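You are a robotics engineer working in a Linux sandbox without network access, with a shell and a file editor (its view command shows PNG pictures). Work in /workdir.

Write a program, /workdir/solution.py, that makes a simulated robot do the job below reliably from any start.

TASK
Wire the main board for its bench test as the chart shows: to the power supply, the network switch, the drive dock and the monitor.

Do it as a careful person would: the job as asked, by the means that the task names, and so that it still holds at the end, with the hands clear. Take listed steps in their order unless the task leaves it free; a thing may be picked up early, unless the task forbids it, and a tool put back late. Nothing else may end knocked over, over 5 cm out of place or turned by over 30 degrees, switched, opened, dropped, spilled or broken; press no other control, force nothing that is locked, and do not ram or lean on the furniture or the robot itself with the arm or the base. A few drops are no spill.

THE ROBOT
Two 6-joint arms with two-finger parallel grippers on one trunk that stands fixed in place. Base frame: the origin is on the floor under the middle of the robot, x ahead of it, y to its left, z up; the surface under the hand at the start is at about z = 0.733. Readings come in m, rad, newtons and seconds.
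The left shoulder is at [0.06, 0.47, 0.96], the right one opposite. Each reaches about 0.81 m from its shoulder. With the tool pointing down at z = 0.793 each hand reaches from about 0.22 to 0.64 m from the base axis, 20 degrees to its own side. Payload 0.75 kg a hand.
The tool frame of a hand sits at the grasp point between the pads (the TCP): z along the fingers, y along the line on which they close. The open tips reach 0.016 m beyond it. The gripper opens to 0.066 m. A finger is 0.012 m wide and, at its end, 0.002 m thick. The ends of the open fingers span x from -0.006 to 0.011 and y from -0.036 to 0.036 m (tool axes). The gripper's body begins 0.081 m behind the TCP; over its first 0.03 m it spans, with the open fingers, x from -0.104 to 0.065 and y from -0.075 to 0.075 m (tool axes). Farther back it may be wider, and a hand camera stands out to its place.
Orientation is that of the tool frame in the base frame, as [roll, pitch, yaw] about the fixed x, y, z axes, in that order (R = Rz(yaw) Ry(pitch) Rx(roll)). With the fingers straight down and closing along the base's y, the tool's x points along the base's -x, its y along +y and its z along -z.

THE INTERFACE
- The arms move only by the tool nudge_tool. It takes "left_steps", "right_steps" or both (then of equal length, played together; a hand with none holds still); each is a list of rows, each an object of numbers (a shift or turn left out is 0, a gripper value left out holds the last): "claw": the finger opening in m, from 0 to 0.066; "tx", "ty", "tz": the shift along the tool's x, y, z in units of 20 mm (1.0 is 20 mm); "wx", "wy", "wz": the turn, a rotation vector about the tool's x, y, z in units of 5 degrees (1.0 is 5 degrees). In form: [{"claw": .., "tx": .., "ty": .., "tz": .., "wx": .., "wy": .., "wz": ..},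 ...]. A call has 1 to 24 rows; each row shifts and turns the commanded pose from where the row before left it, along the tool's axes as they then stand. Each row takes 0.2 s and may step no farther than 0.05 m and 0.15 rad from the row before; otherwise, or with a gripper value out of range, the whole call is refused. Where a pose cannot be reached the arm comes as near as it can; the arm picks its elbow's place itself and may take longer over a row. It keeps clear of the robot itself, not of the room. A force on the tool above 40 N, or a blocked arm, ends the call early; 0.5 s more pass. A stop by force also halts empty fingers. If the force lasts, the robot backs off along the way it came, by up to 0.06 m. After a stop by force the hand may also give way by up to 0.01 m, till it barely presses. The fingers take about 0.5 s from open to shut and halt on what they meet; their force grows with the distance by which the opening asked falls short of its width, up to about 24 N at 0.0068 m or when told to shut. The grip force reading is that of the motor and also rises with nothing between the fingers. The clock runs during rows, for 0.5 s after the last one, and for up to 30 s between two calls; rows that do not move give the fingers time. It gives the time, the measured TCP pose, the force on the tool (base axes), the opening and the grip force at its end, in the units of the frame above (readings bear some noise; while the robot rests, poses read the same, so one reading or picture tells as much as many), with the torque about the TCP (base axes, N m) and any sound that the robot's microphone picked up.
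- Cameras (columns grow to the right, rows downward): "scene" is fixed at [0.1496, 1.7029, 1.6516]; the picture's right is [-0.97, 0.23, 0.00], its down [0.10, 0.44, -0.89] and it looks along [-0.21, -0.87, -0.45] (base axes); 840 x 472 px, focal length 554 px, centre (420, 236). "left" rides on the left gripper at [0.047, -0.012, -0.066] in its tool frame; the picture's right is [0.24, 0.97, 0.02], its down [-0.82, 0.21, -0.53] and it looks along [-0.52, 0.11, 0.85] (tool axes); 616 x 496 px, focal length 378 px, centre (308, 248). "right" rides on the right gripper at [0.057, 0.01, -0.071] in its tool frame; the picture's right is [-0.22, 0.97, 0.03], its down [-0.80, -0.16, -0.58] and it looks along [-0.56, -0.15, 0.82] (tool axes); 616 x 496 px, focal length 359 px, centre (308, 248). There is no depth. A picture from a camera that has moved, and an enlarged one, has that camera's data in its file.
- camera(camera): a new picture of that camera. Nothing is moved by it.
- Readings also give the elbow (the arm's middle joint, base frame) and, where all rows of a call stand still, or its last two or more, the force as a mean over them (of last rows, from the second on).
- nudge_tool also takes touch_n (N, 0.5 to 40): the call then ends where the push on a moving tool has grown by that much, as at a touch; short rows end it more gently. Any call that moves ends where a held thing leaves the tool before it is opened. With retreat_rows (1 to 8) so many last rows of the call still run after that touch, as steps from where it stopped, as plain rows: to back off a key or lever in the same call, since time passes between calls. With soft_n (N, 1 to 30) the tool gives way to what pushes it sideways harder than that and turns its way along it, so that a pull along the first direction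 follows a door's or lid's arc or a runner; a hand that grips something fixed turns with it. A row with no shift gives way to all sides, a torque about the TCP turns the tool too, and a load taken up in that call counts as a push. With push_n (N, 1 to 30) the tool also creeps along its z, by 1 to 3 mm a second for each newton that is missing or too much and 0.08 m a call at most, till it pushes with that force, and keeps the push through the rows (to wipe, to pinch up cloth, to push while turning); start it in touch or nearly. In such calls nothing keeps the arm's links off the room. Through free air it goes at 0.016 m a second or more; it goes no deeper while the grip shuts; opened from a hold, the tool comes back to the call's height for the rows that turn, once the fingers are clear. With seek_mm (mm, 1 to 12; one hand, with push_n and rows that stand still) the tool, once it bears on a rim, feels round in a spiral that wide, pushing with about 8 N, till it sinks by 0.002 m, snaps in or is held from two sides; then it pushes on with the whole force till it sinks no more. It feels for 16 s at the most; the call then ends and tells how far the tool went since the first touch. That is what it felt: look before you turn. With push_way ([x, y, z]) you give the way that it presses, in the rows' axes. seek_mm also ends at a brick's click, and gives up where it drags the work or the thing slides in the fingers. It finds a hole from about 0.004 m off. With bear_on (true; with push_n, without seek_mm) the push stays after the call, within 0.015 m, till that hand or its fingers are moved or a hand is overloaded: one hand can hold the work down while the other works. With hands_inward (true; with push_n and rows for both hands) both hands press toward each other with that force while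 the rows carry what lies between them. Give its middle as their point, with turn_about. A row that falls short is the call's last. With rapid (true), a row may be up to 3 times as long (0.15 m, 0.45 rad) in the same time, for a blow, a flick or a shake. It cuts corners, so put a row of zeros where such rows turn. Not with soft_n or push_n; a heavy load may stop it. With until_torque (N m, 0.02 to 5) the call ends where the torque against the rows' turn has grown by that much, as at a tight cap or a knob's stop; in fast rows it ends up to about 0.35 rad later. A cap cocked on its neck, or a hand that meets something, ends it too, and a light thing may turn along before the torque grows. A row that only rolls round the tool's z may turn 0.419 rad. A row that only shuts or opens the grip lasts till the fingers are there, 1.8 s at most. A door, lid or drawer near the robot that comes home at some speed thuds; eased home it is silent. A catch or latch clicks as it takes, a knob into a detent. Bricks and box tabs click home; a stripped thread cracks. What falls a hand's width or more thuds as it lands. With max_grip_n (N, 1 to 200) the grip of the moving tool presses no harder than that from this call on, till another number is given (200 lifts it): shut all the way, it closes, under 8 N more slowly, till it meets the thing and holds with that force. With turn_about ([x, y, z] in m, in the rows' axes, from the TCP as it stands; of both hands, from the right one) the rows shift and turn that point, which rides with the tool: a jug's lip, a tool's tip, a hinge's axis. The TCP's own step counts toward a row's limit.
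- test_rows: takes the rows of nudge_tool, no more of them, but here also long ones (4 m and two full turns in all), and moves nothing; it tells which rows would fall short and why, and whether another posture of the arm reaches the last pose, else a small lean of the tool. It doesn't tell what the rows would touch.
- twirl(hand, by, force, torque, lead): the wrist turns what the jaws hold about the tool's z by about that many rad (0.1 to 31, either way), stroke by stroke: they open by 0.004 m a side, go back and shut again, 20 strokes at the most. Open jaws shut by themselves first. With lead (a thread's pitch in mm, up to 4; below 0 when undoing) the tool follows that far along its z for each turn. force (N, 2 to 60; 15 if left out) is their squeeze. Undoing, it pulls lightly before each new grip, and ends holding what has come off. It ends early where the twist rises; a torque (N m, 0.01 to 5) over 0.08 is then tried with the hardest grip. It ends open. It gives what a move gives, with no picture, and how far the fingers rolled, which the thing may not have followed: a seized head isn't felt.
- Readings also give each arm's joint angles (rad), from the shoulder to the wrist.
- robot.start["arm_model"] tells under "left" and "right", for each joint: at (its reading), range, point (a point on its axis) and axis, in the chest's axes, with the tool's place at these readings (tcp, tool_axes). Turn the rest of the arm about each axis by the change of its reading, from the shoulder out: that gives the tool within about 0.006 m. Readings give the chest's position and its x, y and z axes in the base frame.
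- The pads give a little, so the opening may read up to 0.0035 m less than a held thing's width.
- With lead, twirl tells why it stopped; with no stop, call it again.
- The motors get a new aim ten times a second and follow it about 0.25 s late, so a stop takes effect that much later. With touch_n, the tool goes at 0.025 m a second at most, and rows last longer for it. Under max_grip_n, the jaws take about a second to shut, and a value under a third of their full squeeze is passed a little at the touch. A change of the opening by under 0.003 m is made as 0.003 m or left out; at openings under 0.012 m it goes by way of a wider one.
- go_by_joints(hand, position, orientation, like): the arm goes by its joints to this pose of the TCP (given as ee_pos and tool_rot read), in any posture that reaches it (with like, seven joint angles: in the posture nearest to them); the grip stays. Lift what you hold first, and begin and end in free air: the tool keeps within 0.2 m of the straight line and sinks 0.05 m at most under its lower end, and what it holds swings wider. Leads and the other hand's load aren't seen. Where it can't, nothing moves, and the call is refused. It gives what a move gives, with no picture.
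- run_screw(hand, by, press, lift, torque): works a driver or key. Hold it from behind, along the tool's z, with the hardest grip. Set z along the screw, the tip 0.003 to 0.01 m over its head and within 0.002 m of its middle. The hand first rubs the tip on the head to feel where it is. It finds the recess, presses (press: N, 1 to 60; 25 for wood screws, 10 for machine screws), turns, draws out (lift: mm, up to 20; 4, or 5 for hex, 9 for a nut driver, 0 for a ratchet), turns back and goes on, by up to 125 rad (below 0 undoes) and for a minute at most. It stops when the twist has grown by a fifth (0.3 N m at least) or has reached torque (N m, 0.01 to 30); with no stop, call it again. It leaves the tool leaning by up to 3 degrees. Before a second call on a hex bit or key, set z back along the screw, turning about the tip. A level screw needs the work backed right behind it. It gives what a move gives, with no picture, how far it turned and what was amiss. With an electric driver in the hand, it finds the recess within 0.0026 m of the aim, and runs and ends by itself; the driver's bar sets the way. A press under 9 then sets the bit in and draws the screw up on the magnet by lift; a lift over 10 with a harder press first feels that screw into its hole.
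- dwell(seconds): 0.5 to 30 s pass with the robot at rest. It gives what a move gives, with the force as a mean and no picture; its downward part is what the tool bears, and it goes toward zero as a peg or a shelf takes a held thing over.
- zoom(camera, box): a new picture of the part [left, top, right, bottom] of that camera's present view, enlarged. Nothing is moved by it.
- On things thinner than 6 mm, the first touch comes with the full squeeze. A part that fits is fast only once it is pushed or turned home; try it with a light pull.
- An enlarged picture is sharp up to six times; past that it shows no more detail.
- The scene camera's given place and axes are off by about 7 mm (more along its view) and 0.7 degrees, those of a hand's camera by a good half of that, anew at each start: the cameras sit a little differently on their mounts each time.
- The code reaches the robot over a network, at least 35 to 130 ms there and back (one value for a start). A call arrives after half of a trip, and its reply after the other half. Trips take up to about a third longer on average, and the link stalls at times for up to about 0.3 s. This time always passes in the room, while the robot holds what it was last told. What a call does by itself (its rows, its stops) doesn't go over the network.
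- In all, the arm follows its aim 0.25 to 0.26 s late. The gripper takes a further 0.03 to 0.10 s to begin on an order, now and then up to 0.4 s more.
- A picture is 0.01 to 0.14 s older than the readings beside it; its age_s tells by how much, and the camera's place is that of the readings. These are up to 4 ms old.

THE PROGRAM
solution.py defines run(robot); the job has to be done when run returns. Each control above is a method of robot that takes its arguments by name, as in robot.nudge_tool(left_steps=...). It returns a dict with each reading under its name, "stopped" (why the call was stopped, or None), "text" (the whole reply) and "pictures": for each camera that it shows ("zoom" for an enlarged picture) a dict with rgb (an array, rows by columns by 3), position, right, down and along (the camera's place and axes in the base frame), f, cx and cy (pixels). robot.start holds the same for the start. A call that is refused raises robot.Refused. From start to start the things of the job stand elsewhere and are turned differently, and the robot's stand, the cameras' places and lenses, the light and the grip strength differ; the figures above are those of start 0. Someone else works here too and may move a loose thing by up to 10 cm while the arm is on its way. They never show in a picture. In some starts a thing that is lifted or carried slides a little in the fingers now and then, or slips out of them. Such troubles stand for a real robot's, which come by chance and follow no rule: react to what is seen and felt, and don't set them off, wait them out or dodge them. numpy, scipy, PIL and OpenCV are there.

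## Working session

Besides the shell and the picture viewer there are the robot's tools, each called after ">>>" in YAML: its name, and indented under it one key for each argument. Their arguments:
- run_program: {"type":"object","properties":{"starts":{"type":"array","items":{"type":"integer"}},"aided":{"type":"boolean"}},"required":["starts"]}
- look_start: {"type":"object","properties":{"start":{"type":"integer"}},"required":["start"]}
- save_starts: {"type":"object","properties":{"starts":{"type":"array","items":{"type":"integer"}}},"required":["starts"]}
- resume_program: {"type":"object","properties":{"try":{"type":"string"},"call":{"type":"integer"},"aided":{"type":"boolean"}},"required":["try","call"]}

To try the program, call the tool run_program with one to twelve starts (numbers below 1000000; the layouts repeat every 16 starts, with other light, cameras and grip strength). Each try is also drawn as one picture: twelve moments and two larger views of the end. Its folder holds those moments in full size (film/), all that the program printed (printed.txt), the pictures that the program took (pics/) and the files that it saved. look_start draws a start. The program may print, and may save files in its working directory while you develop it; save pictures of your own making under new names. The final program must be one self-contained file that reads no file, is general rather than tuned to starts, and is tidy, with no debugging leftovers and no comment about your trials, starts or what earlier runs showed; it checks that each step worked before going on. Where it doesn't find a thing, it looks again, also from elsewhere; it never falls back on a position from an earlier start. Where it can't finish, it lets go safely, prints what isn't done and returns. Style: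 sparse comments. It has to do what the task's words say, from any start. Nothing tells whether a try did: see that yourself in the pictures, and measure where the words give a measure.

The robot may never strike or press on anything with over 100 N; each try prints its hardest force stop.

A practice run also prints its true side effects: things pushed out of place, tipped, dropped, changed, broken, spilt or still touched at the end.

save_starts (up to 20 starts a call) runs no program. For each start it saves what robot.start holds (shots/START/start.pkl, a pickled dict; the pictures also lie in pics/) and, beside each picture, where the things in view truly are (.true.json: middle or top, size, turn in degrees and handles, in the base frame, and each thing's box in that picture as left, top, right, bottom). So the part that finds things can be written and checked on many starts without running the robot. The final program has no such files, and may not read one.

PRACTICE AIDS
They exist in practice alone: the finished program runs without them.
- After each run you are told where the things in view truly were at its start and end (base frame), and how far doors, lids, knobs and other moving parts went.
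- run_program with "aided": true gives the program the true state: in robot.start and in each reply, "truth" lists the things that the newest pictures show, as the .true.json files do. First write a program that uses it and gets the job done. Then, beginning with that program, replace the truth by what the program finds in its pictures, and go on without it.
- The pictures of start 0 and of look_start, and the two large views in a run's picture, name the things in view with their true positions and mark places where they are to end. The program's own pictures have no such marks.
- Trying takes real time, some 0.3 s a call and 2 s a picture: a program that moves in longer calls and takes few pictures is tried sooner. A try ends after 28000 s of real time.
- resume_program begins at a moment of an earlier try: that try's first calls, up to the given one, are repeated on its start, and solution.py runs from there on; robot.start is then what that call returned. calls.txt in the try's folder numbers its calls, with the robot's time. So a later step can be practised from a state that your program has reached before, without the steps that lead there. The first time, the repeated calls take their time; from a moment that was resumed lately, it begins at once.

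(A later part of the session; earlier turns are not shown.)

```bash
cd /workdir && cat src/00_head.py src/40_bench.py dev/debug.py
```

```text
"""Wires the main board to the supply, the switch, the dock and the monitor.

Panels and plugs are located in the hand cameras by fitting their known shapes. Each plug is taken by its
sides, lined up with its socket by sight, pushed home and checked.
"""
import base64
import functools
import itertools
from collections import Counter, namedtuple
from contextlib import suppress

import cv2
import numpy as np
from scipy.optimize import least_squares
from scipy.spatial import cKDTree
from scipy.spatial.transform import Rotation

MM = 0.001
DEG = np.pi / 180
SIDE = {"left": 1, "right": -1}

# Sizes are nominal, in mm; the actual scale is measured. Frames of panels and plugs: x points the way a
# plug goes in, y left, z up. A panel's origin is on its face, at socket height; a plug's at its shoulder.
Lead = namedtuple("Lead", "device board_y body tip hole")
CHART = {
    "red": Lead("supply", 84, (30, 13, 13), 9, (6.4, 6.4)),
    "yellow": Lead("switch", 28, (30, 16, 14), 13, (13.1, 9.1)),
    "blue": Lead("dock", -28, (30, 18, 12), 9, (13.2, 5.6)),
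    "white": Lead("monitor", -84, (30, 22, 13), 9, (15.2, 5.6)),
}
SOCKET_Z = 44
LEAD_LENGTH = 410

# size is depth, width, height; each word is y, z, half width.
Panel = namedtuple("Panel", "size words")
PANELS = {
    "supply": Panel((130, 100, 130), [(0, 19.5, 17), (0, -29.5, 45)]),
    "switch": Panel((130, 110, 75), [(0, 19.5, 17), (0, -29.5, 50)]),
    "dock": Panel((130, 100, 75), [(0, 19.5, 17), (0, -29.5, 41)]),
    "monitor": Panel((130, 110, 75), [(0, 19.5, 24), (0, -26, 49)]),
    "board": Panel((130, 240, 56), [(84, -30.5, 22), (28, -30.5, 16), (-28, -30.5, 16), (-84, -30.5, 22)]),
}
# The devices as boxes on the table: front, back, middle y, half width, height.
SOLIDS = {
    "supply": [(0, 130, 0, 50, 130), (-9, 0, 34, 8, 72), (-9, 0, -34, 8, 72)],
    "switch": [(0, 130, 0, 55, 75)],
    "dock": [(0, 130, 0, 50, 75), (50, 80, 0, 40, 125)],
    "monitor": [(0, 130, 0, 55, 75), (68, 100, 0, 85, 205)],
    "board": [(0, 130, 0, 120, 31), (62, 125, 0, 108, 45)] + [(0, 30, y, 13, 54.5) for y in (84, 28, -28, -84)],
}


# ---------------------------------------------------------------- geometry

def turn(vector):
    return cv2.Rodrigues(np.array(vector, float))[0]


def turn_of(R):
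    return Rotation.from_matrix(R[:3, :3]).as_rotvec()


def frame(R=np.eye(3), p=(0, 0, 0)):
    T = np.eye(4)
    T[:3, :3], T[:3, 3] = R, p
    return T


def shift(x=0.0, y=0.0, z=0.0):
    return frame(p=(x, y, z))


def upright(p, heading):
    return frame(turn([0, 0, heading]), p)


def heading_of(T):
    return np.arctan2(T[1, 0], T[0, 0])


def inv(T):
    return frame(T[:3, :3].T, -T[:3, :3].T @ T[:3, 3])


def apply(T, points):
    return np.asarray(points, float) @ T[:3, :3].T + T[:3, 3]


def around(T, xs, ys, zs):
    return apply(T, np.array(list(itertools.product(xs, ys, zs))) * MM)


def moved(T, d):
    return T @ frame(turn(d[3:]), d[:3])


def offset(A, B):
    """Shift and turn from A to B, in A's axes."""
    D = inv(A) @ B
    return np.r_[D[:3, 3], turn_of(D)]


def scaled(T, s):
    return frame(T[:3, :3], T[:3, 3] * s)


def wrap(angle):
    return (angle + np.pi) % (2 * np.pi) - np.pi


def norm(v):
    return float(np.linalg.norm(v))


# ---------------------------------------------------------------- what stands and lies on the bench

# Viewpoints of the left hand, mirrored for the right: x, y, z, heading, pitch.
SURVEY = [(0.38, 0.46, 0.93, -42, 22), (0.33, 0.36, 0.93, -7, 10), (0.29, 0.24, 0.92, -7, 34),
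          (0.33, 0.20, 0.93, -7, 8), (0.37, 0.16, 0.92, 40, 28), (0.33, 0.05, 0.93, -7, 8),
          (0.36, 0.10, 0.90, -40, 28), (0.30, 0.02, 0.90, -7, 36)]
REST = (0.30, 0.42, 0.99, 0, 0)
Sighting = namedtuple("Sighting", "view name pose weight")


def viewpoint(arm, x, y, z, heading, pitch):
    side = SIDE[arm.hand]
    return frame(tool_turn(side * heading * DEG, pitch * DEG), (x, side * y, z))


class Bench:
    def __init__(self, robot):
        self.arms = [Arm(robot, hand) for hand in SIDE]
        self.arms[0].other, self.arms[1].other = self.arms[::-1]
        self.table, self.scale = 0.733, 1.0
        self.panels, self.tips, self.views, self.sightings = {}, {}, [], []
        self.mat = self.mat_half = None
        self.plugged = set()

    def in_view(self, view, T):
        return scaled(inv(view.pose) @ T, 1 / self.scale)

    def in_room(self, view, T):
        return view.pose @ scaled(T, self.scale)

    def standing(self, T):
        return upright((*T[:2, 3], self.table + SOCKET_Z * MM * self.scale), heading_of(T))

    def socket(self, name, colour):
        return self.panels[name] @ shift(y=sockets_of(name)[colour] * MM * self.scale)

    def faces(self, view, name):
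        T = self.in_view(view, self.panels[name])
        return view.inside(view.project(T, (0, 0, 0))) and T[:3, 0] @ T[:3, 3] > 0.5 * norm(T[:3, 3])

    def find_panels(self, views):
        views = sorted(views, key=lambda view: -view.pose[2, 2])
        for swing in (0, 20, -20, 40, -40):
            for view in views:
                for name in set(PANELS) - set(self.panels):
                    ahead = np.arctan2(view.pose[1, 2], view.pose[0, 2])
                    fit = search_panel(view, name, self.table, [ahead + swing * DEG])
                    if fit:
                        self.panels[name] = self.standing(self.in_room(view, fit[0]))

    def sight_panels(self):
        known = {(s.view, s.name) for s in self.sightings}
        for view, (name, panel) in itertools.product(self.views, self.panels.items()):
            if (view, name) not in known and self.faces(view, name):
                if fit := search_panel(view, name, self.table, [heading_of(panel)]):
                    J = view.jacobian(*fit[:2]).reshape(-1, 6)
                    scatter = np.diag([0.0004 + 0.002 * fit[0][2, 3]] * 3 + [0.003] * 3) ** 2
                    weight = np.linalg.inv(np.linalg.cholesky(0.25 ** 2 * np.linalg.inv(J.T @ J) + scatter))
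                    self.sightings.append(Sighting(view, name, fit[0], weight))

    def find_fingers(self, arm, views):
        bright = np.percentile([view.rgb.max(axis=2) for view in views], 80, axis=0).astype(np.float32)
        T, quality = fit_fingers(arm.lens, bright, inv(arm.given_mount), OPEN)
        if quality > 0.6:
            self.tips[arm] = apply(T, FINGERTIP)

    def calibrate(self):
        """Fits the arms' errors, the table's height, the scale and the panels' places to all sightings."""
        names = list(self.panels)
        usual = np.r_[[0.02] * 3, [0.04] * 3, 0.02, [0.005] * 3, [0.007] * 3]

        def misfit(x):
            self.arms[0].errors, self.arms[1].errors = x[:26].reshape(2, 13) * usual
            self.table, self.scale = x[26:28]
            for name, (px, py, heading) in zip(names, x[28:].reshape(-1, 3)):
                self.panels[name] = self.standing(upright((px, py, 0), heading))
            for view in self.views:
                view.pose = view.arm.true_pose(view.q) @ view.arm.mount
            seen = [s.weight @ offset(s.pose, self.in_view(s.view, self.panels[s.name])) for s in self.sightings]
            seen = [e / (1 + (norm(e) / 5) ** 2) ** 0.4 for e in seen]
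            tips = [(apply(arm.mount, tip) - FINGERTIP) / (0.3 * MM) for arm, tip in self.tips.items()]
            return np.concatenate([x[:26], [(self.scale - 1) / 0.1], *tips, *seen])

        places = [(*T[:2, 3], heading_of(T)) for T in self.panels.values()]
        misfit(least_squares(misfit, np.r_[np.zeros(26), self.table, self.scale, np.ravel(places)],
                             x_scale="jac", max_nfev=60, ftol=1e-5).x)

    def survey(self):
        """Looks over the bench, again from elsewhere if a device is missed or none is seen by both hands."""
        for arm in self.arms:
            arm.jump(viewpoint(arm, *REST))
        for change in ((0, 0, 0, 0, 0), (-0.04, 0.1, 0, 12, 0), (-0.02, 0.05, 0.02, -15, 5)):
            views = []
            for arm in self.arms:
                for spot in SURVEY:
                    arm.move(viewpoint(arm, *np.add(spot, change)), step=0.03)
                    views.append(arm.look())
                self.find_fingers(arm, views[-len(SURVEY):])
                arm.move(viewpoint(arm, *REST), step=0.03)
            self.views += views
            self.find_panels(views)
            for _ in range(2 * bool(self.panels)):
                self.sight_panels()
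                self.calibrate()
                self.find_panels(views)
            note("survey", self.table / MM, self.scale * 100, Counter(s.view.arm.hand[0] + s.name for s in self.sightings).most_common(), len(self.tips))  #D
            note({name: xyh(T) for name, T in self.panels.items()})  #D
            if len(self.panels) == len(PANELS) < len({(s.view.arm, s.name) for s in self.sightings}):
                break
        return len(self.panels) == len(PANELS)

    def find_mat(self):
        """Finds the mat, along whose back the rail runs, by the bare wood at its sides."""
        x, y = np.arange(0.3, 0.5, 0.004)[:, None], np.arange(-0.7, 0.7, 0.002)
        spots = np.dstack(np.broadcast_arrays(x, y, self.table))
        wood, seen = 0, 1e-3
        for view in self.views:
            uv = view.project(inv(view.pose), spots)
            rgb = (sample(view.rgb, uv) + 12) / (self.mat_colour(view) + 12)
            lit = view.inside(uv) & (rgb.max(axis=2) > 0.6)
            wood, seen = wood + lit * ramp(rgb[..., 0] / rgb[..., 2], 1.6, 2.4), seen + lit
        outer = [apply(self.panels[name], (0.065, 0, 0)) for name in ("supply", "monitor")]
        options = []
        for slope in np.arange(-0.3, 0.3, 0.01):
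            profile = np.mean([np.interp(y + slope * at, y, row) for at, row in zip(x, wood / seen)], axis=0)
            rise = np.convolve(profile, [1] * 6 + [0] + [-1] * 6, "same")
            edges = [side * rise * (abs(y + slope * p[0] - p[1] - 0.05 * side) < 0.09) for side, p in zip((1, -1), outer)]
            options.append((sum(map(max, edges)), np.arctan(slope), *y[np.argmax(edges, axis=1)]))
        _, heading, left, right = max(options)
        self.mat, self.mat_half = upright((0, (left + right) / 2, 0), heading), (left - right) / 2 * np.cos(heading)
        note("mat", _, xyh(self.mat), self.mat_half / MM)  #D

    def at_rail(self, name):
        """About where a device comes to stand if it is pushed back against the rail."""
        backs = {other: apply(inv(self.mat) @ T, np.outer((1, -1), (0, 0.5, 0)) * size + (size[0], 0, 0))
                 for other, T in self.panels.items() for size in [np.array(PANELS[other].size) * MM * self.scale]}
        rail = max(corners[:, 0].max() for corners in backs.values()) + 0.008
        return self.mat @ shift(rail - 130 * MM * self.scale, backs[name][:, 1].mean(), self.panels[name][2, 3])

    def clearance(self, points, without=None):
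        """Distance of each point from the nearest device or plugged-in plug; below 0 inside it."""
        gaps = []
        for name in set(self.panels) - {without}:
            x, y, z = np.moveaxis(apply(inv(self.panels[name]), points) / (MM * self.scale), -1, 0)
            boxes = [(*box, 0) for box in SOLIDS[name]]
            boxes += [(-48, 0, middle, CHART[colour].body[1] / 2, SOCKET_Z + 7, SOCKET_Z - 7)
                      for colour, middle in sockets_of(name).items() if (name, colour) in self.plugged]
            for front, back, middle, half, top, bottom in boxes:
                d = np.stack([np.maximum(front - x, x - back), abs(y - middle) - half,
                              np.maximum(z + SOCKET_Z - top, bottom - SOCKET_Z - z)])
                gaps.append(np.linalg.norm(np.maximum(d, 0), axis=0) + np.minimum(d.max(axis=0), 0))
        return np.min(gaps, axis=0) * MM * self.scale

    def in_sight(self, view, points):
        rays = points + np.linspace(0, 0.8, 25)[:, None, None] * (view.pose[:3, 3] - points)
        return self.clearance(rays).min(axis=0, initial=1) > 0

    def mat_colour(self, view):
        spots = np.vstack([apply(panel, [(x, y, 0) for x in np.arange(-0.25, 0, 0.012)
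                                         for y in np.linspace(-0.5, 0.5, 12) * PANELS[name].size[1] * MM])
                           for name, panel in self.panels.items()])
        spots[:, 2] = self.table
        uv = view.project(inv(view.pose), spots)
        uv = uv[view.inside(uv) & self.in_sight(view, spots)].astype(int)
        rgb = view.rgb[uv[:, 1], uv[:, 0]] if len(uv) > 30 else view.rgb[:200:4, ::4].reshape(-1, 3)
        return np.median(rgb[rgb.max(axis=1) >= 0.6 * np.percentile(rgb.max(axis=1), 75)], axis=0)

    def loose_plugs(self, views, colour):
        """The plugs of a colour that lie on the table in these views, the surest first, and doubtful ones."""
        def allowed(points):
            x, y, _ = apply(inv(self.mat), points * s).T
            return (x < back) & (abs(y) < self.mat_half + 0.08) & self.in_sight(view, points * s)

        s, seen = self.scale, []
        back = max(offset(self.mat, panel)[0] for panel in self.panels.values()) + 0.06
        for view in views:
            mat = self.mat_colour(view)
            if colour not in view.plugs:
                mask = colour_masks(view, mat)[colour]
                view.plugs[colour] = lying_plugs(view, scaled(view.pose, 1 / s), self.table / s, colour, mask, allowed,
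                                                 tilted=view not in self.views)
            for T, quality in view.plugs[colour]:
                # A strip of wall between a finger and a device can pass for a plug, but has dark all round it.
                rim = view.project(inv(view.pose), middle_of(T) * s + ring(0, 26)[None, :, ::-1] * MM)
                in_the_open = np.mean(sample(view.rgb, rim).max(axis=2) > 0.55 * mat.max()) > 0.5
                seen.append((max(quality * in_the_open - 0.45, 0.01), scaled(T, s)))
        plugs = []
        for weight, T in sorted(seen, key=lambda item: -item[0]):
            same = [plug for plug in plugs if norm(middle_of(plug[1]) - middle_of(T)) < 0.013]
            if not same:
                plugs.append([weight, T])
            elif T[:3, 0] @ same[0][1][:3, 0] > 0.9:
                same[0][0] += weight
        note(colour, [("%.2f" % w, xyh(T)) for w, T in plugs])  #D
        plugs.sort(key=lambda item: -item[0])
        return [T for weight, T in plugs if weight > 0.12], [T for weight, T in plugs if weight <= 0.12]

# ======== development only
import pickle, traceback, time
np.set_printoptions(precision=2, suppress=True, linewidth=200)
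TRACE = []
NOTES = []
class Tap:
    def __init__(s, robot):
        s.robot = robot; s.start = robot.start; s.Refused = robot.Refused; s.calls = []
    def __getattr__(s, name):
        def call(**kw):
            try:
                r = getattr(s.robot, name)(**kw)
            except s.Refused as e:
                s.calls.append((name, kw, {'refused': str(e)})); note('REFUSED', name, e); raise
            s.calls.append((name, kw, {k: ({c: {a: b for a, b in p.items() if a != 'rgb'} for c, p in v.items()} if k == 'pictures' else v) for k, v in r.items()}))
            extra = [l for l in r['text'].split('\n') if l.strip() and not l.startswith(('time', 'left_', 'right_', 'chest', 'stops so far')) and 'joints allow' not in l] if name not in ('camera', 'zoom') else []
            if extra: note('  !', ' | '.join(extra)[:150])
            return r
        return call
TAP = None
def note(*a):
    NOTES.append('%d ' % (len(TAP.calls) if TAP else 0) + ' '.join('%.2f' % x if isinstance(x, (float, np.floating)) else str(x) for x in a))
def mmdeg(d): return np.r_[d[:3] / MM, d[3:] / DEG].round(1)
def xyh(T): return '(%.0f %.0f %.1f h%.1f)' % (*(T[:3, 3] / MM), heading_of(T) / DEG)
_run = run
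def run(robot):
    global TAP
    TAP = Tap(robot); t0 = time.process_time()
    try:
        _run(TAP)
    except Exception:
        note(traceback.format_exc()); print(traceback.format_exc()[-600:])
    finally:
        note('cpu', time.process_time() - t0)
        if type(robot).__name__ != 'Replay':
            pickle.dump((robot.start, TAP.calls, TRACE), open('log.pkl', 'wb'))
            open('notes.txt', 'w').write('\n'.join(NOTES) + '\n')
```

>>> run_program:
  starts: [50,54,58,59,61,62,64,65,66,67,70,71]
  aided: true

```text
start 50: the program ran to its end; ended at 885 s after 958 calls; force stops 0; side effects: none; picture: runs/029_start50/film.png
truly, at the start (base frame, m): red lead middle [0.303, 0.309, 0.739]; red plug middle [0.389, 0.409, 0.743], turned -54.0 degrees; red plug middle [0.428, 0.318, 0.743], turned -69.0 degrees; yellow lead middle [0.346, 0.169, 0.739]; yellow plug middle [0.477, 0.196, 0.743], turned -78.0 degrees; yellow plug middle [0.45, 0.13, 0.743], turned -86.0 degrees; blue lead middle [0.354, -0.089, 0.739]; blue plug middle [0.447, -0.084, 0.742], turned -144.0 degrees; blue plug middle [0.465, -0.193, 0.742], turned -119.0 degrees; white lead middle [0.266, -0.355, 0.738]; white plug middle [0.334, -0.239, 0.743], turned -51.0 degrees; white plug middle [0.381, -0.326, 0.743], turned -39.0 degrees; network switch middle [0.57, 0.248, 0.773], turned -89.0 degrees; bench power supply middle [0.525, 0.41, 0.8], turned -126.0 degrees; main board test rig middle [0.586, 0.019, 0.764], turned -90.0 degrees
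truly, at the end (base frame, m): red lead middle [0.415, 0.264, 0.763]; red plug middle [0.478, 0.418, 0.78], turned -112.0 degrees; yellow lead middle [0.4, 0.144, 0.756]; blue lead middle [0.408, -0.106, 0.756]; blue plug middle [0.517, -0.011, 0.78], turned -87.0 degrees; blue plug middle [0.525, -0.178, 0.78], turned -87.0 degrees; white lead middle [0.42, -0.193, 0.759]; white plug middle [0.52, -0.067, 0.781], turned -86.0 degrees; white plug middle [0.531, -0.314, 0.78], turned -88.0 degrees; bench power supply middle [0.547, 0.388, 0.8], turned -114.0 degrees; test monitor middle [0.61, -0.311, 0.837], turned -87.0 degrees; green memory card middle [0.459, 0.679, 0.749], turned -87.0 degrees; network switch middle [0.585, 0.246, 0.773], turned -88.0 degrees; square processor middle [0.525, 0.682, 0.749], turned -87.0 degrees; orange board link middle [0.596, 0.625, 0.751], turned -87.0 degrees; drive dock middle [0.604, -0.175, 0.798], turned -87.0 degrees

start 54: the program ran to its end; ended at 803 s after 937 calls; force stops 0; side effects: none; picture: runs/029_start54/film.png
truly, at the start (base frame, m): red lead middle [0.265, 0.288, 0.748]; red plug middle [0.399, 0.24, 0.753], turned -123.0 degrees; red plug middle [0.316, 0.194, 0.753], turned -118.0 degrees; yellow lead middle [0.312, 0.081, 0.75]; yellow plug middle [0.426, 0.139, 0.753], turned -83.0 degrees; yellow plug middle [0.436, 0.05, 0.753], turned -85.0 degrees; blue lead middle [0.254, -0.017, 0.75]; blue plug middle [0.372, 0.004, 0.753], turned -108.0 degrees; blue plug middle [0.365, -0.081, 0.752], turned -100.0 degrees; white lead middle [0.262, -0.273, 0.749]; white plug middle [0.353, -0.182, 0.753], turned -60.0 degrees; white plug middle [0.385, -0.27, 0.753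], turned -75.0 degrees; drive dock middle [0.532, -0.233, 0.807], turned -99.0 degrees; network switch middle [0.571, 0.162, 0.783], turned -99.0 degrees; main board test rig middle [0.556, -0.042, 0.774], turned -102.0 degrees; bench power supply middle [0.573, 0.362, 0.81], turned -124.0 degrees
truly, at the end (base frame, m): red lead middle [0.433, 0.227, 0.773]; red plug middle [0.524, 0.373, 0.79], turned -112.0 degrees; red plug middle [0.504, 0.052, 0.79], turned -99.0 degrees; yellow lead middle [0.398, 0.072, 0.767]; yellow plug middle [0.518, 0.166, 0.79], turned -96.0 degrees; yellow plug middle [0.5, -0.004, 0.79], turned -95.0 degrees; blue lead middle [0.383, -0.102, 0.766]; blue plug middle [0.492, -0.057, 0.79], turned -98.0 degrees; blue plug middle [0.474, -0.228, 0.789], turned -97.0 degrees; white lead middle [0.372, -0.232, 0.767]; white plug middle [0.487, -0.112, 0.79], turned -96.0 degrees; white plug middle [0.459, -0.372, 0.79], turned -96.0 degrees; test monitor middle [0.537, -0.38, 0.847], turned -96.0 degrees; wireless card middle [0.527, 0.542, 0.759], turned -96.0 degrees; bench power supply middle [0.592, 0.342, 0.81], turned -115.0 degrees; drive dock middle [0.553, -0.236, 0.807], turned -96.0 degrees

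start 58: the program ran to its end; ended at 832 s after 940 calls; force stops 0; side effects: none; picture: runs/029_start58/film.png
truly, at the start (base frame, m): red lead middle [0.301, 0.283, 0.749]; red plug middle [0.444, 0.283, 0.753], turned -102.0 degrees; red plug middle [0.376, 0.197, 0.753], turned -109.0 degrees; yellow lead middle [0.291, 0.015, 0.75]; yellow plug middle [0.401, 0.066, 0.754], turned -105.0 degrees; yellow plug middle [0.416, -0.059, 0.754], turned -83.0 degrees; blue lead middle [0.339, -0.17, 0.749]; blue plug middle [0.444, -0.097, 0.753], turned -69.0 degrees; blue plug middle [0.465, -0.208, 0.753], turned -90.0 degrees; white lead middle [0.346, -0.331, 0.749]; white plug middle [0.458, -0.274, 0.753], turned -88.0 degrees; white plug middle [0.46, -0.341, 0.753], turned -66.0 degrees; network switch middle [0.592, 0.166, 0.783], turned -114.0 degrees; bench power supply middle [0.567, 0.34, 0.809], turned -82.0 degrees; drive dock middle [0.568, -0.251, 0.807], turned -94.0 degrees; main board test rig middle [0.577, -0.061, 0.774], turned -100.0 degrees
truly, at the end (base frame, m): red lead middle [0.443, 0.193, 0.774]; red plug middle [0.519, 0.361, 0.789], turned -90.0 degrees; red plug middle [0.531, 0.025, 0.789], turned -97.0 degrees; yellow lead middle [0.422, 0.073, 0.766]; yellow plug middle [0.541, 0.15, 0.79], turned -94.0 degrees; yellow plug middle [0.528, -0.03, 0.79], turned -93.0 degrees; blue lead middle [0.406, -0.158, 0.766]; white lead middle [0.41, -0.259, 0.77]; white plug middle [0.503, -0.395, 0.79], turned -94.0 degrees; wireless card middle [0.532, 0.519, 0.76], turned -94.0 degrees; test monitor middle [0.579, -0.401, 0.845], turned -94.0 degrees; bench power supply middle [0.592, 0.359, 0.809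], turned -93.0 degrees; green memory card middle [0.537, 0.599, 0.759], turned -94.0 degrees; drive dock middle [0.589, -0.256, 0.807], turned -94.0 degrees; square processor middle [0.603, 0.595, 0.76], turned -94.0 degrees; green memory card middle [0.544, 0.699, 0.759], turned -94.0 degrees

start 59: the program ran to its end; ended at 781 s after 876 calls; force stops 1, the hardest at 40 N; side effects: none; picture: runs/029_start59/film.png
truly, at the start (base frame, m): red lead middle [0.308, 0.409, 0.734]; red plug middle [0.449, 0.372, 0.738], turned -123.0 degrees; red plug middle [0.351, 0.3, 0.738], turned -126.0 degrees; yellow lead middle [0.293, 0.201, 0.734]; yellow plug middle [0.414, 0.217, 0.738], turned -112.0 degrees; yellow plug middle [0.402, 0.128, 0.738], turned -99.0 degrees; blue lead middle [0.265, 0.053, 0.734]; blue plug middle [0.374, 0.007, 0.737], turned -130.0 degrees; blue plug middle [0.341, -0.043, 0.737], turned -127.0 degrees; white lead middle [0.295, -0.249, 0.734]; white plug middle [0.399, -0.199, 0.738], turned -92.0 degrees; white plug middle [0.411, -0.239, 0.738], turned -58.0 degrees; drive dock middle [0.572, -0.146, 0.793], turned -89.0 degrees; network switch middle [0.567, 0.293, 0.768], turned -92.0 degrees; main board test rig middle [0.583, 0.052, 0.759], turned -85.0 degrees; bench power supply middle [0.533, 0.432, 0.795], turned -84.0 degrees
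truly, at the end (base frame, m): red lead middle [0.414, 0.272, 0.759]; red plug middle [0.481, 0.442, 0.775], turned -90.0 degrees; red plug middle [0.513, 0.117, 0.775], turned -84.0 degrees; yellow lead middle [0.4, 0.159, 0.751]; yellow plug middle [0.499, 0.28, 0.775], turned -85.0 degrees; yellow plug middle [0.52, 0.063, 0.775], turned -85.0 degrees; blue lead middle [0.409, -0.086, 0.751]; blue plug middle [0.523, 0.008, 0.775], turned -83.0 degrees; white lead middle [0.438, -0.183, 0.757]; white plug middle [0.528, -0.046, 0.775], turned -84.0 degrees; white plug middle [0.553, -0.303, 0.775], turned -85.0 degrees; bench power supply middle [0.555, 0.441, 0.795], turned -90.0 degrees; wireless card middle [0.436, 0.612, 0.744], turned -85.0 degrees; clock coin cell middle [0.501, 0.624, 0.744], turned -85.0 degrees; network switch middle [0.576, 0.288, 0.768], turned -85.0 degrees; green memory card middle [0.434, 0.698, 0.744], turned -103.0 degrees

start 61: the program ran to its end; ended at 716 s after 780 calls; force stops 0; side effects: none; picture: runs/029_start61/film.png
truly, at the start (base frame, m): red lead middle [0.358, 0.144, 0.747]; red plug middle [0.448, 0.234, 0.751], turned -73.0 degrees; red plug middle [0.5, 0.08, 0.751], turned -96.0 degrees; yellow lead middle [0.376, -0.009, 0.747]; yellow plug middle [0.524, 0.042, 0.751], turned -84.0 degrees; yellow plug middle [0.459, -0.102, 0.751], turned -104.0 degrees; blue lead middle [0.371, -0.271, 0.747]; blue plug middle [0.465, -0.146, 0.751], turned -49.0 degrees; blue plug middle [0.479, -0.284, 0.751], turned -52.0 degrees; white lead middle [0.347, -0.539, 0.739]; white plug middle [0.413, -0.43, 0.751], turned -55.0 degrees; white plug middle [0.456, -0.496, 0.752], turned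 -27.0 degrees; drive dock middle [0.633, -0.314, 0.806], turned -90.0 degrees; network switch middle [0.617, 0.102, 0.782], turned -92.0 degrees; test monitor middle [0.613, -0.461, 0.846], turned -90.0 degrees; main board test rig middle [0.604, -0.115, 0.772], turned -95.0 degrees
truly, at the end (base frame, m): red lead middle [0.451, 0.088, 0.769]; red plug middle [0.551, 0.223, 0.789], turned -86.0 degrees; red plug middle [0.555, -0.042, 0.789], turned -90.0 degrees; yellow lead middle [0.444, 0.002, 0.765]; yellow plug middle [0.556, 0.101, 0.789], turned -90.0 degrees; yellow plug middle [0.557, -0.096, 0.789], turned -91.0 degrees; blue lead middle [0.442, -0.229, 0.765]; blue plug middle [0.555, -0.152, 0.789], turned -90.0 degrees; blue plug middle [0.556, -0.315, 0.789], turned -90.0 degrees; white lead middle [0.453, -0.33, 0.768]; white plug middle [0.555, -0.207, 0.789], turned -89.0 degrees; white plug middle [0.557, -0.462, 0.789], turned -90.0 degrees; green memory card middle [0.524, 0.545, 0.757], turned -90.0 degrees; clock coin cell middle [0.589, 0.47, 0.757], turned -90.0 degrees; test monitor middle [0.636, -0.462, 0.846], turned -90.0 degrees; square processor middle [0.59, 0.545, 0.758], turned -90.0 degrees

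start 62: the program ran to its end; ended at 772 s after 898 calls; force stops 0; side effects: none; picture: runs/029_start62/film.png
truly, at the start (base frame, m): red lead middle [0.345, 0.315, 0.747]; red plug middle [0.457, 0.347, 0.75], turned -109.0 degrees; red plug middle [0.459, 0.225, 0.75], turned -102.0 degrees; yellow lead middle [0.356, -0.008, 0.747]; yellow plug middle [0.397, 0.128, 0.751], turned -35.0 degrees; yellow plug middle [0.492, 0.008, 0.751], turned -40.0 degrees; blue lead middle [0.316, -0.115, 0.749]; blue plug middle [0.387, -0.093, 0.751], turned -119.0 degrees; blue plug middle [0.467, -0.146, 0.75], turned -102.0 degrees; white lead middle [0.269, -0.227, 0.747]; white plug middle [0.394, -0.27, 0.75], turned -126.0 degrees; white plug middle [0.309, -0.352, 0.75], turned -146.0 degrees; network switch middle [0.557, 0.156, 0.78], turned -103.0 degrees; drive dock middle [0.567, -0.24, 0.804], turned -103.0 degrees; test monitor middle [0.548, -0.383, 0.842], turned -81.0 degrees; main board test rig middle [0.59, -0.048, 0.771], turned -94.0 degrees
truly, at the end (base frame, m): red lead middle [0.425, 0.175, 0.77]; red plug middle [0.53, 0.304, 0.787], turned -92.0 degrees; red plug middle [0.522, 0.036, 0.787], turned -91.0 degrees; yellow lead middle [0.403, 0.079, 0.763]; yellow plug middle [0.51, 0.159, 0.787], turned -98.0 degrees; yellow plug middle [0.521, -0.017, 0.787], turned -93.0 degrees; blue lead middle [0.4, -0.153, 0.765]; blue plug middle [0.518, -0.071, 0.787], turned -91.0 degrees; blue plug middle [0.509, -0.241, 0.787], turned -97.0 degrees; white lead middle [0.404, -0.244, 0.765]; white plug middle [0.516, -0.124, 0.787], turned -91.0 degrees; white plug middle [0.495, -0.378, 0.786], turned -87.0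 degrees; wireless card middle [0.499, 0.528, 0.757], turned -96.0 degrees; test monitor middle [0.572, -0.373, 0.842], turned -87.0 degrees; green memory card middle [0.508, 0.611, 0.757], turned -92.0 degrees; clock coin cell middle [0.571, 0.534, 0.757], turned -92.0 degrees

start 64: the program ran to its end; ended at 796 s after 879 calls; force stops 0; side effects: none; picture: runs/029_start64/film.png
truly, at the start (base frame, m): red lead middle [0.308, 0.162, 0.735]; red plug middle [0.397, 0.229, 0.74], turned -92.0 degrees; red plug middle [0.442, 0.159, 0.74], turned -63.0 degrees; yellow lead middle [0.392, 0.048, 0.737]; yellow plug middle [0.519, 0.085, 0.74], turned -100.0 degrees; yellow plug middle [0.496, 0.054, 0.74], turned -83.0 degrees; blue lead middle [0.301, -0.038, 0.737]; blue plug middle [0.414, -0.027, 0.74], turned -118.0 degrees; blue plug middle [0.407, -0.128, 0.739], turned -117.0 degrees; white lead middle [0.362, -0.32, 0.736]; white plug middle [0.494, -0.302, 0.74], turned -92.0 degrees; white plug middle [0.457, -0.39, 0.74], turned -108.0 degrees; drive dock middle [0.594, -0.279, 0.794], turned -87.0 degrees; test monitor middle [0.59, -0.427, 0.833], turned -95.0 degrees; main board test rig middle [0.588, -0.082, 0.76], turned -90.0 degrees; network switch middle [0.626, 0.112, 0.77], turned -92.0 degrees
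truly, at the end (base frame, m): red lead middle [0.445, 0.156, 0.757]; red plug middle [0.546, 0.304, 0.777], turned -97.0 degrees; red plug middle [0.521, -0.003, 0.777], turned -86.0 degrees; yellow lead middle [0.432, 0.019, 0.754]; yellow plug middle [0.563, 0.113, 0.777], turned -92.0 degrees; yellow plug middle [0.527, -0.057, 0.777], turned -86.0 degrees; blue lead middle [0.416, -0.193, 0.753]; blue plug middle [0.529, -0.112, 0.777], turned -85.0 degrees; blue plug middle [0.528, -0.267, 0.777], turned -95.0 degrees; white lead middle [0.42, -0.29, 0.754]; white plug middle [0.533, -0.167, 0.776], turned -84.0 degrees; white plug middle [0.514, -0.42, 0.777], turned -96.0 degrees; test monitor middle [0.592, -0.427, 0.833], turned -95.0 degrees; wireless card middle [0.57, 0.494, 0.746], turned -95.0 degrees; bench power supply middle [0.619, 0.293, 0.796], turned -99.0 degrees; green memory card middle [0.577, 0.573, 0.746], turned -95.0 degrees

start 65: the program ran to its end; ended at 898 s after 1045 calls; force stops 1, the hardest at 40 N; side effects: none; picture: runs/029_start65/film.png
truly, at the start (base frame, m): red lead middle [0.274, 0.239, 0.735]; red plug middle [0.382, 0.298, 0.741], turned -80.0 degrees; red plug middle [0.399, 0.21, 0.741], turned -86.0 degrees; yellow lead middle [0.334, 0.068, 0.739]; yellow plug middle [0.479, 0.12, 0.741], turned -80.0 degrees; yellow plug middle [0.42, 0.012, 0.741], turned -84.0 degrees; blue lead middle [0.282, -0.053, 0.737]; blue plug middle [0.382, -0.047, 0.74], turned -119.0 degrees; blue plug middle [0.402, -0.116, 0.74], turned -91.0 degrees; white lead middle [0.325, -0.256, 0.737]; white plug middle [0.455, -0.277, 0.741], turned -122.0 degrees; white plug middle [0.397, -0.351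, 0.741], turned -102.0 degrees; drive dock middle [0.585, -0.263, 0.793], turned -96.0 degrees; test monitor middle [0.557, -0.396, 0.831], turned -97.0 degrees; main board test rig middle [0.582, -0.062, 0.761], turned -100.0 degrees; network switch middle [0.608, 0.134, 0.77], turned -107.0 degrees
truly, at the end (base frame, m): red lead middle [0.462, 0.181, 0.757]; red plug middle [0.558, 0.307, 0.776], turned -118.0 degrees; yellow lead middle [0.436, 0.06, 0.753]; yellow plug middle [0.559, 0.128, 0.777], turned -96.0 degrees; yellow plug middle [0.541, -0.035, 0.777], turned -97.0 degrees; blue lead middle [0.413, -0.154, 0.754]; blue plug middle [0.533, -0.088, 0.776], turned -95.0 degrees; white lead middle [0.411, -0.25, 0.758]; white plug middle [0.527, -0.139, 0.778], turned -96.0 degrees; white plug middle [0.5, -0.391, 0.777], turned -96.0 degrees; test monitor middle [0.575, -0.399, 0.831], turned -96.0 degrees; wireless card middle [0.566, 0.524, 0.748], turned -96.0 degrees; drive dock middle [0.589, -0.265, 0.793], turned -96.0 degrees; bench power supply middle [0.619, 0.27, 0.796], turned -121.0 degrees; green memory card middle [0.575, 0.603, 0.747], turned -96.0 degrees; square processor middle [0.629, 0.591, 0.748], turned -97.0 degrees

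start 66: the program ran to its end; ended at 861 s after 876 calls; force stops 0; side effects: none; picture: runs/029_start66/film.png
truly, at the start (base frame, m): red lead middle [0.303, 0.309, 0.739]; red plug middle [0.389, 0.409, 0.743], turned -54.0 degrees; red plug middle [0.428, 0.318, 0.743], turned -69.0 degrees; yellow lead middle [0.346, 0.169, 0.739]; yellow plug middle [0.477, 0.196, 0.743], turned -78.0 degrees; yellow plug middle [0.45, 0.13, 0.743], turned -86.0 degrees; blue lead middle [0.354, -0.089, 0.739]; blue plug middle [0.447, -0.084, 0.742], turned -144.0 degrees; blue plug middle [0.465, -0.193, 0.742], turned -119.0 degrees; white lead middle [0.266, -0.355, 0.738]; white plug middle [0.334, -0.239, 0.743], turned -51.0 degrees; white plug middle [0.381, -0.326, 0.743], turned -39.0 degrees; network switch middle [0.57, 0.248, 0.773], turned -89.0 degrees; drive dock middle [0.602, -0.176, 0.798], turned -87.0 degrees; main board test rig middle [0.586, 0.019, 0.764], turned -90.0 degrees; bench power supply middle [0.525, 0.41, 0.8], turned -126.0 degrees
truly, at the end (base frame, m): red lead middle [0.431, 0.285, 0.77]; red plug middle [0.472, 0.447, 0.78], turned -124.0 degrees; red plug middle [0.511, 0.102, 0.78], turned -93.0 degrees; yellow lead middle [0.398, 0.146, 0.756]; yellow plug middle [0.508, 0.242, 0.78], turned -87.0 degrees; yellow plug middle [0.512, 0.047, 0.78], turned -93.0 degrees; blue lead middle [0.404, -0.105, 0.756]; blue plug middle [0.509, -0.009, 0.78], turned -89.0 degrees; blue plug middle [0.525, -0.179, 0.78], turned -87.0 degrees; white lead middle [0.416, -0.192, 0.76]; white plug middle [0.508, -0.064, 0.781], turned -90.0 degrees; white plug middle [0.531, -0.314, 0.78], turned -87.0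 degrees; bench power supply middle [0.533, 0.404, 0.8], turned -126.0 degrees; wireless card middle [0.462, 0.599, 0.749], turned -87.0 degrees; clock coin cell middle [0.527, 0.607, 0.749], turned -87.0 degrees; test monitor middle [0.61, -0.31, 0.837], turned -87.0 degrees

start 67: the program ran to its end; ended at 883 s after 967 calls; force stops 1, the hardest at 40 N; side effects: none; picture: runs/029_start67/film.png
truly, at the start (base frame, m): red lead middle [0.316, 0.214, 0.745]; red plug middle [0.352, 0.298, 0.748], turned -55.0 degrees; red plug middle [0.419, 0.307, 0.748], turned -46.0 degrees; yellow lead middle [0.293, 0.061, 0.745]; yellow plug middle [0.406, 0.116, 0.749], turned -85.0 degrees; yellow plug middle [0.418, 0.007, 0.749], turned -96.0 degrees; blue lead middle [0.319, -0.148, 0.746]; blue plug middle [0.406, -0.09, 0.748], turned -77.0 degrees; blue plug middle [0.439, -0.127, 0.75], turned -88.0 degrees; white lead middle [0.346, -0.119, 0.746]; white plug middle [0.478, -0.125, 0.748], turned -144.0 degrees; white plug middle [0.409, -0.236, 0.748], turned -115.0 degrees; network switch middle [0.554, 0.242, 0.778], turned -86.0 degrees; bench power supply middle [0.474, 0.413, 0.804], turned -91.0 degrees; main board test rig middle [0.555, 0.038, 0.769], turned -81.0 degrees; drive dock middle [0.559, -0.153, 0.801], turned -87.0 degrees
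truly, at the end (base frame, m): red lead middle [0.38, 0.244, 0.766]; red plug middle [0.431, 0.412, 0.785], turned -89.0 degrees; red plug middle [0.499, 0.102, 0.785], turned -87.0 degrees; yellow lead middle [0.385, 0.133, 0.761]; yellow plug middle [0.49, 0.235, 0.785], turned -84.0 degrees; blue lead middle [0.414, -0.101, 0.764]; white lead middle [0.423, -0.185, 0.76]; white plug middle [0.532, -0.311, 0.785], turned -85.0 degrees; bench power supply middle [0.503, 0.411, 0.804], turned -91.0 degrees; wireless card middle [0.426, 0.606, 0.755], turned -85.0 degrees; clock coin cell middle [0.491, 0.616, 0.755], turned -85.0 degrees; green memory card middle [0.428, 0.676, 0.754], turned -76.0 degrees; test monitor middle [0.608, -0.305, 0.839], turned -85.0 degrees; network switch middle [0.565, 0.242, 0.778], turned -85.0 degrees; square processor middle [0.483, 0.701, 0.755], turned -89.0 degrees; orange board link middle [0.559, 0.636, 0.757], turned -85.0 degrees

start 70: the program ran to its end; ended at 866 s after 969 calls; force stops 0; side effects: none; picture: runs/029_start70/film.png
truly, at the start (base frame, m): red lead middle [0.265, 0.288, 0.748]; red plug middle [0.399, 0.24, 0.753], turned -123.0 degrees; red plug middle [0.316, 0.194, 0.753], turned -118.0 degrees; yellow lead middle [0.312, 0.081, 0.75]; yellow plug middle [0.426, 0.139, 0.753], turned -83.0 degrees; yellow plug middle [0.436, 0.05, 0.753], turned -85.0 degrees; blue lead middle [0.254, -0.017, 0.75]; blue plug middle [0.372, 0.004, 0.753], turned -108.0 degrees; blue plug middle [0.365, -0.081, 0.752], turned -100.0 degrees; white lead middle [0.262, -0.273, 0.749]; white plug middle [0.353, -0.182, 0.753], turned -60.0 degrees; white plug middle [0.385, -0.27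, 0.753], turned -75.0 degrees; drive dock middle [0.532, -0.233, 0.807], turned -99.0 degrees; test monitor middle [0.535, -0.379, 0.847], turned -96.0 degrees; main board test rig middle [0.556, -0.042, 0.774], turned -102.0 degrees; network switch middle [0.571, 0.162, 0.783], turned -99.0 degrees
truly, at the end (base frame, m): red lead middle [0.429, 0.222, 0.772]; red plug middle [0.519, 0.368, 0.79], turned -111.0 degrees; red plug middle [0.504, 0.051, 0.79], turned -97.0 degrees; yellow lead middle [0.398, 0.07, 0.766]; yellow plug middle [0.518, 0.163, 0.79], turned -96.0 degrees; yellow plug middle [0.5, -0.005, 0.79], turned -95.0 degrees; blue lead middle [0.383, -0.104, 0.767]; blue plug middle [0.492, -0.057, 0.79], turned -100.0 degrees; blue plug middle [0.474, -0.23, 0.79], turned -97.0 degrees; white lead middle [0.372, -0.232, 0.767]; white plug middle [0.486, -0.113, 0.79], turned -96.0 degrees; white plug middle [0.459, -0.371, 0.79], turned -97.0 degrees; test monitor middle [0.537, -0.38, 0.847], turned -96.0 degrees; wireless card middle [0.527, 0.542, 0.759], turned -96.0 degrees; bench power supply middle [0.588, 0.339, 0.81], turned -114.0 degrees; drive dock middle [0.552, -0.238, 0.807], turned -96.0 degrees

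start 71: the program ran to its end; ended at 876 s after 1007 calls; force stops 0; side effects: none; picture: runs/029_start71/film.png
truly, at the start (base frame, m): red lead middle [0.268, 0.197, 0.729]; red plug middle [0.39, 0.221, 0.734], turned -100.0 degrees; red plug middle [0.376, 0.133, 0.734], turned -99.0 degrees; yellow lead middle [0.381, 0.262, 0.731]; yellow plug middle [0.484, 0.197, 0.734], turned -158.0 degrees; yellow plug middle [0.435, 0.158, 0.734], turned -153.0 degrees; blue lead middle [0.303, -0.092, 0.73]; blue plug middle [0.414, -0.122, 0.733], turned -125.0 degrees; blue plug middle [0.378, -0.202, 0.733], turned -131.0 degrees; white lead middle [0.356, -0.294, 0.73]; white plug middle [0.494, -0.298, 0.734], turned -117.0 degrees; white plug middle [0.439, -0.358, 0.734], turned -94.0 degrees; drive dock middle [0.556, -0.17, 0.786], turned -93.0 degrees; network switch middle [0.593, 0.225, 0.763], turned -82.0 degrees; main board test rig middle [0.601, 0.01, 0.754], turned -95.0 degrees; test monitor middle [0.601, -0.335, 0.824], turned -92.0 degrees
truly, at the end (base frame, m): red lead middle [0.445, 0.232, 0.751]; red plug middle [0.544, 0.379, 0.769], turned -76.0 degrees; red plug middle [0.543, 0.095, 0.77], turned -92.0 degrees; yellow lead middle [0.437, 0.139, 0.746]; yellow plug middle [0.549, 0.236, 0.77], turned -91.0 degrees; yellow plug middle [0.543, 0.042, 0.77], turned -92.0 degrees; blue lead middle [0.411, -0.084, 0.746]; blue plug middle [0.54, -0.01, 0.77], turned -91.0 degrees; blue plug middle [0.506, -0.175, 0.77], turned -91.0 degrees; white lead middle [0.434, -0.195, 0.753]; white plug middle [0.538, -0.063, 0.77], turned -90.0 degrees; white plug middle [0.531, -0.332, 0.77], turned -92.0 degrees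; wireless card middle [0.522, 0.583, 0.741], turned -92.0 degrees; test monitor middle [0.606, -0.335, 0.824], turned -92.0 degrees; bench power supply middle [0.613, 0.395, 0.789], turned -77.0 degrees; drive dock middle [0.581, -0.176, 0.786], turned -91.0 degrees
```

```bash
cd /workdir && python3 dev/s.py $(ls -d runs/029_* | xargs -n1 basename) | grep -E '##|@|found|!' | cut -c1-220; for r in runs/029_*; do echo $r $(cat $r/printed.txt) $(grep PLUGGED $r/notes.txt); done
```

```text
## 029_start50
## 029_start54
## 029_start58
## 029_start59
155 board-blue L40/4.5 f:27x21N d-0.2 dev[15 -12 1] !: snap stopped in row 1 (left hand): the force on t
## 029_start61
## 029_start62
## 029_start64
## 029_start65
36 board-yellow R35/2.4 line:7 f:30x25N d-0.1 dev[29 -6 4] !: stopped in row 5 (right hand): the force on 
555 switch-yellow L20/0.0 @566 the plug is no longer where it was seen
785 clear-board-white R15/2.5> !: stopped in row 2 (right hand): the held thin @802 the arm was stopped on its way
## 029_start66
622 board-white R35/5.2 @646 the fingers did not close on the plug's sides
## 029_start67
518 supply-red L10/2.3 f:31x24N d-0.9 dev[75 -13 6] !: stopped in row 5 (left hand): the force on t @627 the plug did not go home
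## 029_start70
## 029_start71
runs/029_start50 958 PLUGGED 8 dict_values([1, 1, 1, 1, 1, 1, 1, 1])
runs/029_start54 937 PLUGGED 8 dict_values([1, 1, 1, 1, 1, 1, 1, 1])
runs/029_start58 940 PLUGGED 8 dict_values([1, 1, 1, 1, 1, 1, 1, 1])
runs/029_start59 876 PLUGGED 8 dict_values([1, 1, 1, 1, 1, 1, 1, 1])
runs/029_start61 780 PLUGGED 8 dict_values([1, 1, 1, 1, 1, 1, 1, 1])
runs/029_start62 898 PLUGGED 8 dict_values([1, 1, 1, 1, 1, 1, 1, 1])
runs/029_start64 879 PLUGGED 8 dict_values([1, 1, 1, 1, 2, 1, 1, 1])
runs/029_start65 1045 PLUGGED 8 dict_values([1, 1, 1, 1, 2, 1, 1, 1])
runs/029_start66 876 PLUGGED 8 dict_values([1, 1, 1, 1, 1, 1, 2, 1])
runs/029_start67 967 PLUGGED 8 dict_values([1, 1, 1, 1, 1, 2, 1, 1])
runs/029_start70 969 PLUGGED 8 dict_values([1, 1, 1, 1, 1, 1, 1, 1])
runs/029_start71 1007 PLUGGED 8 dict_values([1, 1, 1, 2, 1, 1, 1, 1])
```

```bash
cd /workdir && for r in runs/029_*; do echo $r; grep inspect $r/notes.txt | tail -8 | awk '{printf "%s-%s %s %s%s | ", substr($3,1,2), substr($4,1,1), $5, $6, ($6=="["?$7:"")}'; echo; done; ls runs/029_start50; cat dev/s.py
```

```text
runs/029_start50
mo-w 1.00 [-0.3 | do-b 1.00 [-0. | bo-w 1.00 [-0.1 | bo-b 0.97 [-0.1 | bo-y 0.94 [0. | bo-r 0.97 [0.1 | sw-y 1.00 [0.3 | su-r 1.00 [-0.2 | 
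runs/029_start54
mo-w 0.97 [0.2 | do-b 0.88 [-0.8 | bo-w 0.95 [-0.5 | bo-b 0.94 [0.2 | bo-y 0.94 [0. | bo-r 0.97 [0. | sw-y 1.00 [0.1 | su-r 1.00 [0.2 | 
runs/029_start58
mo-w 0.97 [0.1 | do-b 0.94 [-0. | bo-w 1.00 [-0. | bo-b 0.77 [-0.1 | bo-y 0.99 [-0.6 | bo-r 1.00 [0. | sw-y 1.00 [0.3 | su-r 0.95 [-0.2 | 
runs/029_start59
mo-w 1.00 [0.3 | do-b 0.97 [-0.8 | bo-w 0.96 [-0.5 | bo-b 0.93 [-0.2 | bo-y 1.00 [0.2 | bo-r 0.95 [0.6 | sw-y 1.00 [0.4 | su-r 0.98 [0.5 | 
runs/029_start61
mo-w 0.97 [0.4 | do-b 0.90 [0.3 | bo-w 1.00 [-0.1 | bo-b 0.87 [-0. | bo-y 0.94 [-0.1 | bo-r 0.98 [0. | sw-y 1.00 [0.1 | su-r 1.00 [0.3 | 
runs/029_start62
mo-w 0.97 [-0.5 | do-b 0.91 [-0.2 | bo-w 1.00 [-0.1 | bo-b 0.81 [-0.1 | bo-y 0.99 [0. | bo-r 0.98 [0.1 | sw-y 1.00 [-0.1 | su-r 0.95 [0.5 | 
runs/029_start64
mo-w 0.99 [-0.2 | do-b 0.94 [0.3 | bo-w 1.00 [-1.7 | bo-b 0.90 [-0.2 | bo-y 0.97 [0. | bo-r 0.98 [0.3 | sw-y 1.00 [0.2 | su-r 1.00 [0.4 | 
runs/029_start65
mo-w 0.92 [0.1 | do-b 0.96 [-0.2 | bo-w 0.85 [0.7 | bo-b 0.99 [-0.3 | bo-y 0.95 [0.1 | bo-r 0.97 [0. | sw-y 1.00 [0.3 | su-r 1.00 [-0.1 | 
runs/029_start66
mo-w 0.99 [0.2 | do-b 0.99 [0.1 | bo-w 0.96 [-0.5 | bo-b 0.97 [-0.3 | bo-y 0.97 [0.1 | bo-r 0.97 [0.5 | sw-y 1.00 [0.4 | su-r 1.00 [0.5 | 
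runs/029_start67
mo-w 0.96 [0.1 | do-b 1.00 [0.2 | bo-w 1.00 [0.1 | bo-b 0.97 [-0.4 | bo-y 0.94 [-0.1 | bo-r 1.00 [0.2 | sw-y 1.00 [-0.4 | su-r 1.00 [0.5 | 
runs/029_start70
mo-w 1.00 [-0.1 | do-b 0.88 [0.2 | bo-w 1.00 [-0.2 | bo-b 0.88 [-0.1 | bo-y 0.97 [0. | bo-r 0.98 [0.3 | sw-y 1.00 [0.2 | su-r 1.00 [0. | 
runs/029_start71
mo-w 0.99 [0.2 | do-b 0.97 [0. | bo-w 1.00 [-0.1 | bo-b 0.97 [-0. | bo-y 0.96 [0.3 | bo-r 0.97 [0.6 | sw-y 0.97 [0.1 | su-r 0.98 [-0.1 | 
calls.txt
film
film.png
log.pkl
notes.txt
pics
printed.txt
solution.py
#!/usr/bin/env python3
# one line per attempt
import sys,re
for d in sys.argv[1:]:
    print('##',d); out=[]; cur=None; insp=[]
    def flush():
        global cur
        if cur: print(' '.join(f'{k}:{v}' if k not in('h','plan','end') else str(v) for k,v in cur.items() if (k,v) not in (('lk',1),('line',3),('line',4),('!',' snap')) and not (k=='i' and float(v.split('/')[0])<.3)).replace('SETBACK ',''))
        cur=None
    for l in open(f'/workdir/runs/{d}/notes.txt'):
        l=' '.join(l.split()).replace('[ ','[').replace(' ]',']'); w=l.split()
        if len(w)<2: continue
        k=w[1]
        if k=='=====': flush(); cur={'h':w[0]+' '+'-'.join(w[2:])}
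        elif k=='inspect' and cur and 'plan' not in cur and 'end' not in cur and 'home' not in cur:
            cur['i']=f'{w[4]}/{w[5][1:]}'
            if float(w[4])>.45 and float(w[5][1:])>-2: cur['home']=1
        elif k=='inspect': flush(); insp.append(f'{w[3][0]}{w[2][:2]} {w[4]} {w[5][1:]}')
        elif k in('PLUGGED','cpu') or not w[0].isdigit() or k=='Traceback': flush(); k=='cpu' or print(l[:150])
        elif cur is None:
            if k in('!','found','REFUSED'): print(l[:100])
        elif k=='plan': cur['plan']=w[2][0].upper()+w[6][:-3]+'/'+w[4][:-1]+('>' if 'place' in l else '')
        elif k in('red','yellow','blue','white'): cur['lk']=cur.get('lk',0)+1
        elif k=='line': cur['line']=cur.get('line',0)+1
        elif k in('f','pull'):
            n=int(cur.get(k,'0x').split('x')[0])+1; g=re.findall(r'\[([^\]]*)\]',l)
            cur[k]=f"{n}x{w[2]}N d{g[1].split()[0]} dev[{' '.join('%.0f'%float(x) for x in g[2].split())}]"
        elif k=='spin' and abs(float(w[2]))>5: cur['spin']=w[2][:-3]
        elif k=='pressing': cur['hold']=w[2][:-3]
        elif k=='found': cur['found']=' '.join(w[3:6])
        elif k=='moved': cur['moved']=cur.get('moved',0)+1
        elif k=='!': cur['!']=cur.get('!','')+l.split('!')[1].replace(' heard:','')[:45]
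        elif k in('SETBACK','REFUSED'): cur['end']=cur.get('end','')+f'@{w[0]} '+' '.join(w[1:])[:70]
    flush(); print(' | '.join(insp[-9:]))
```

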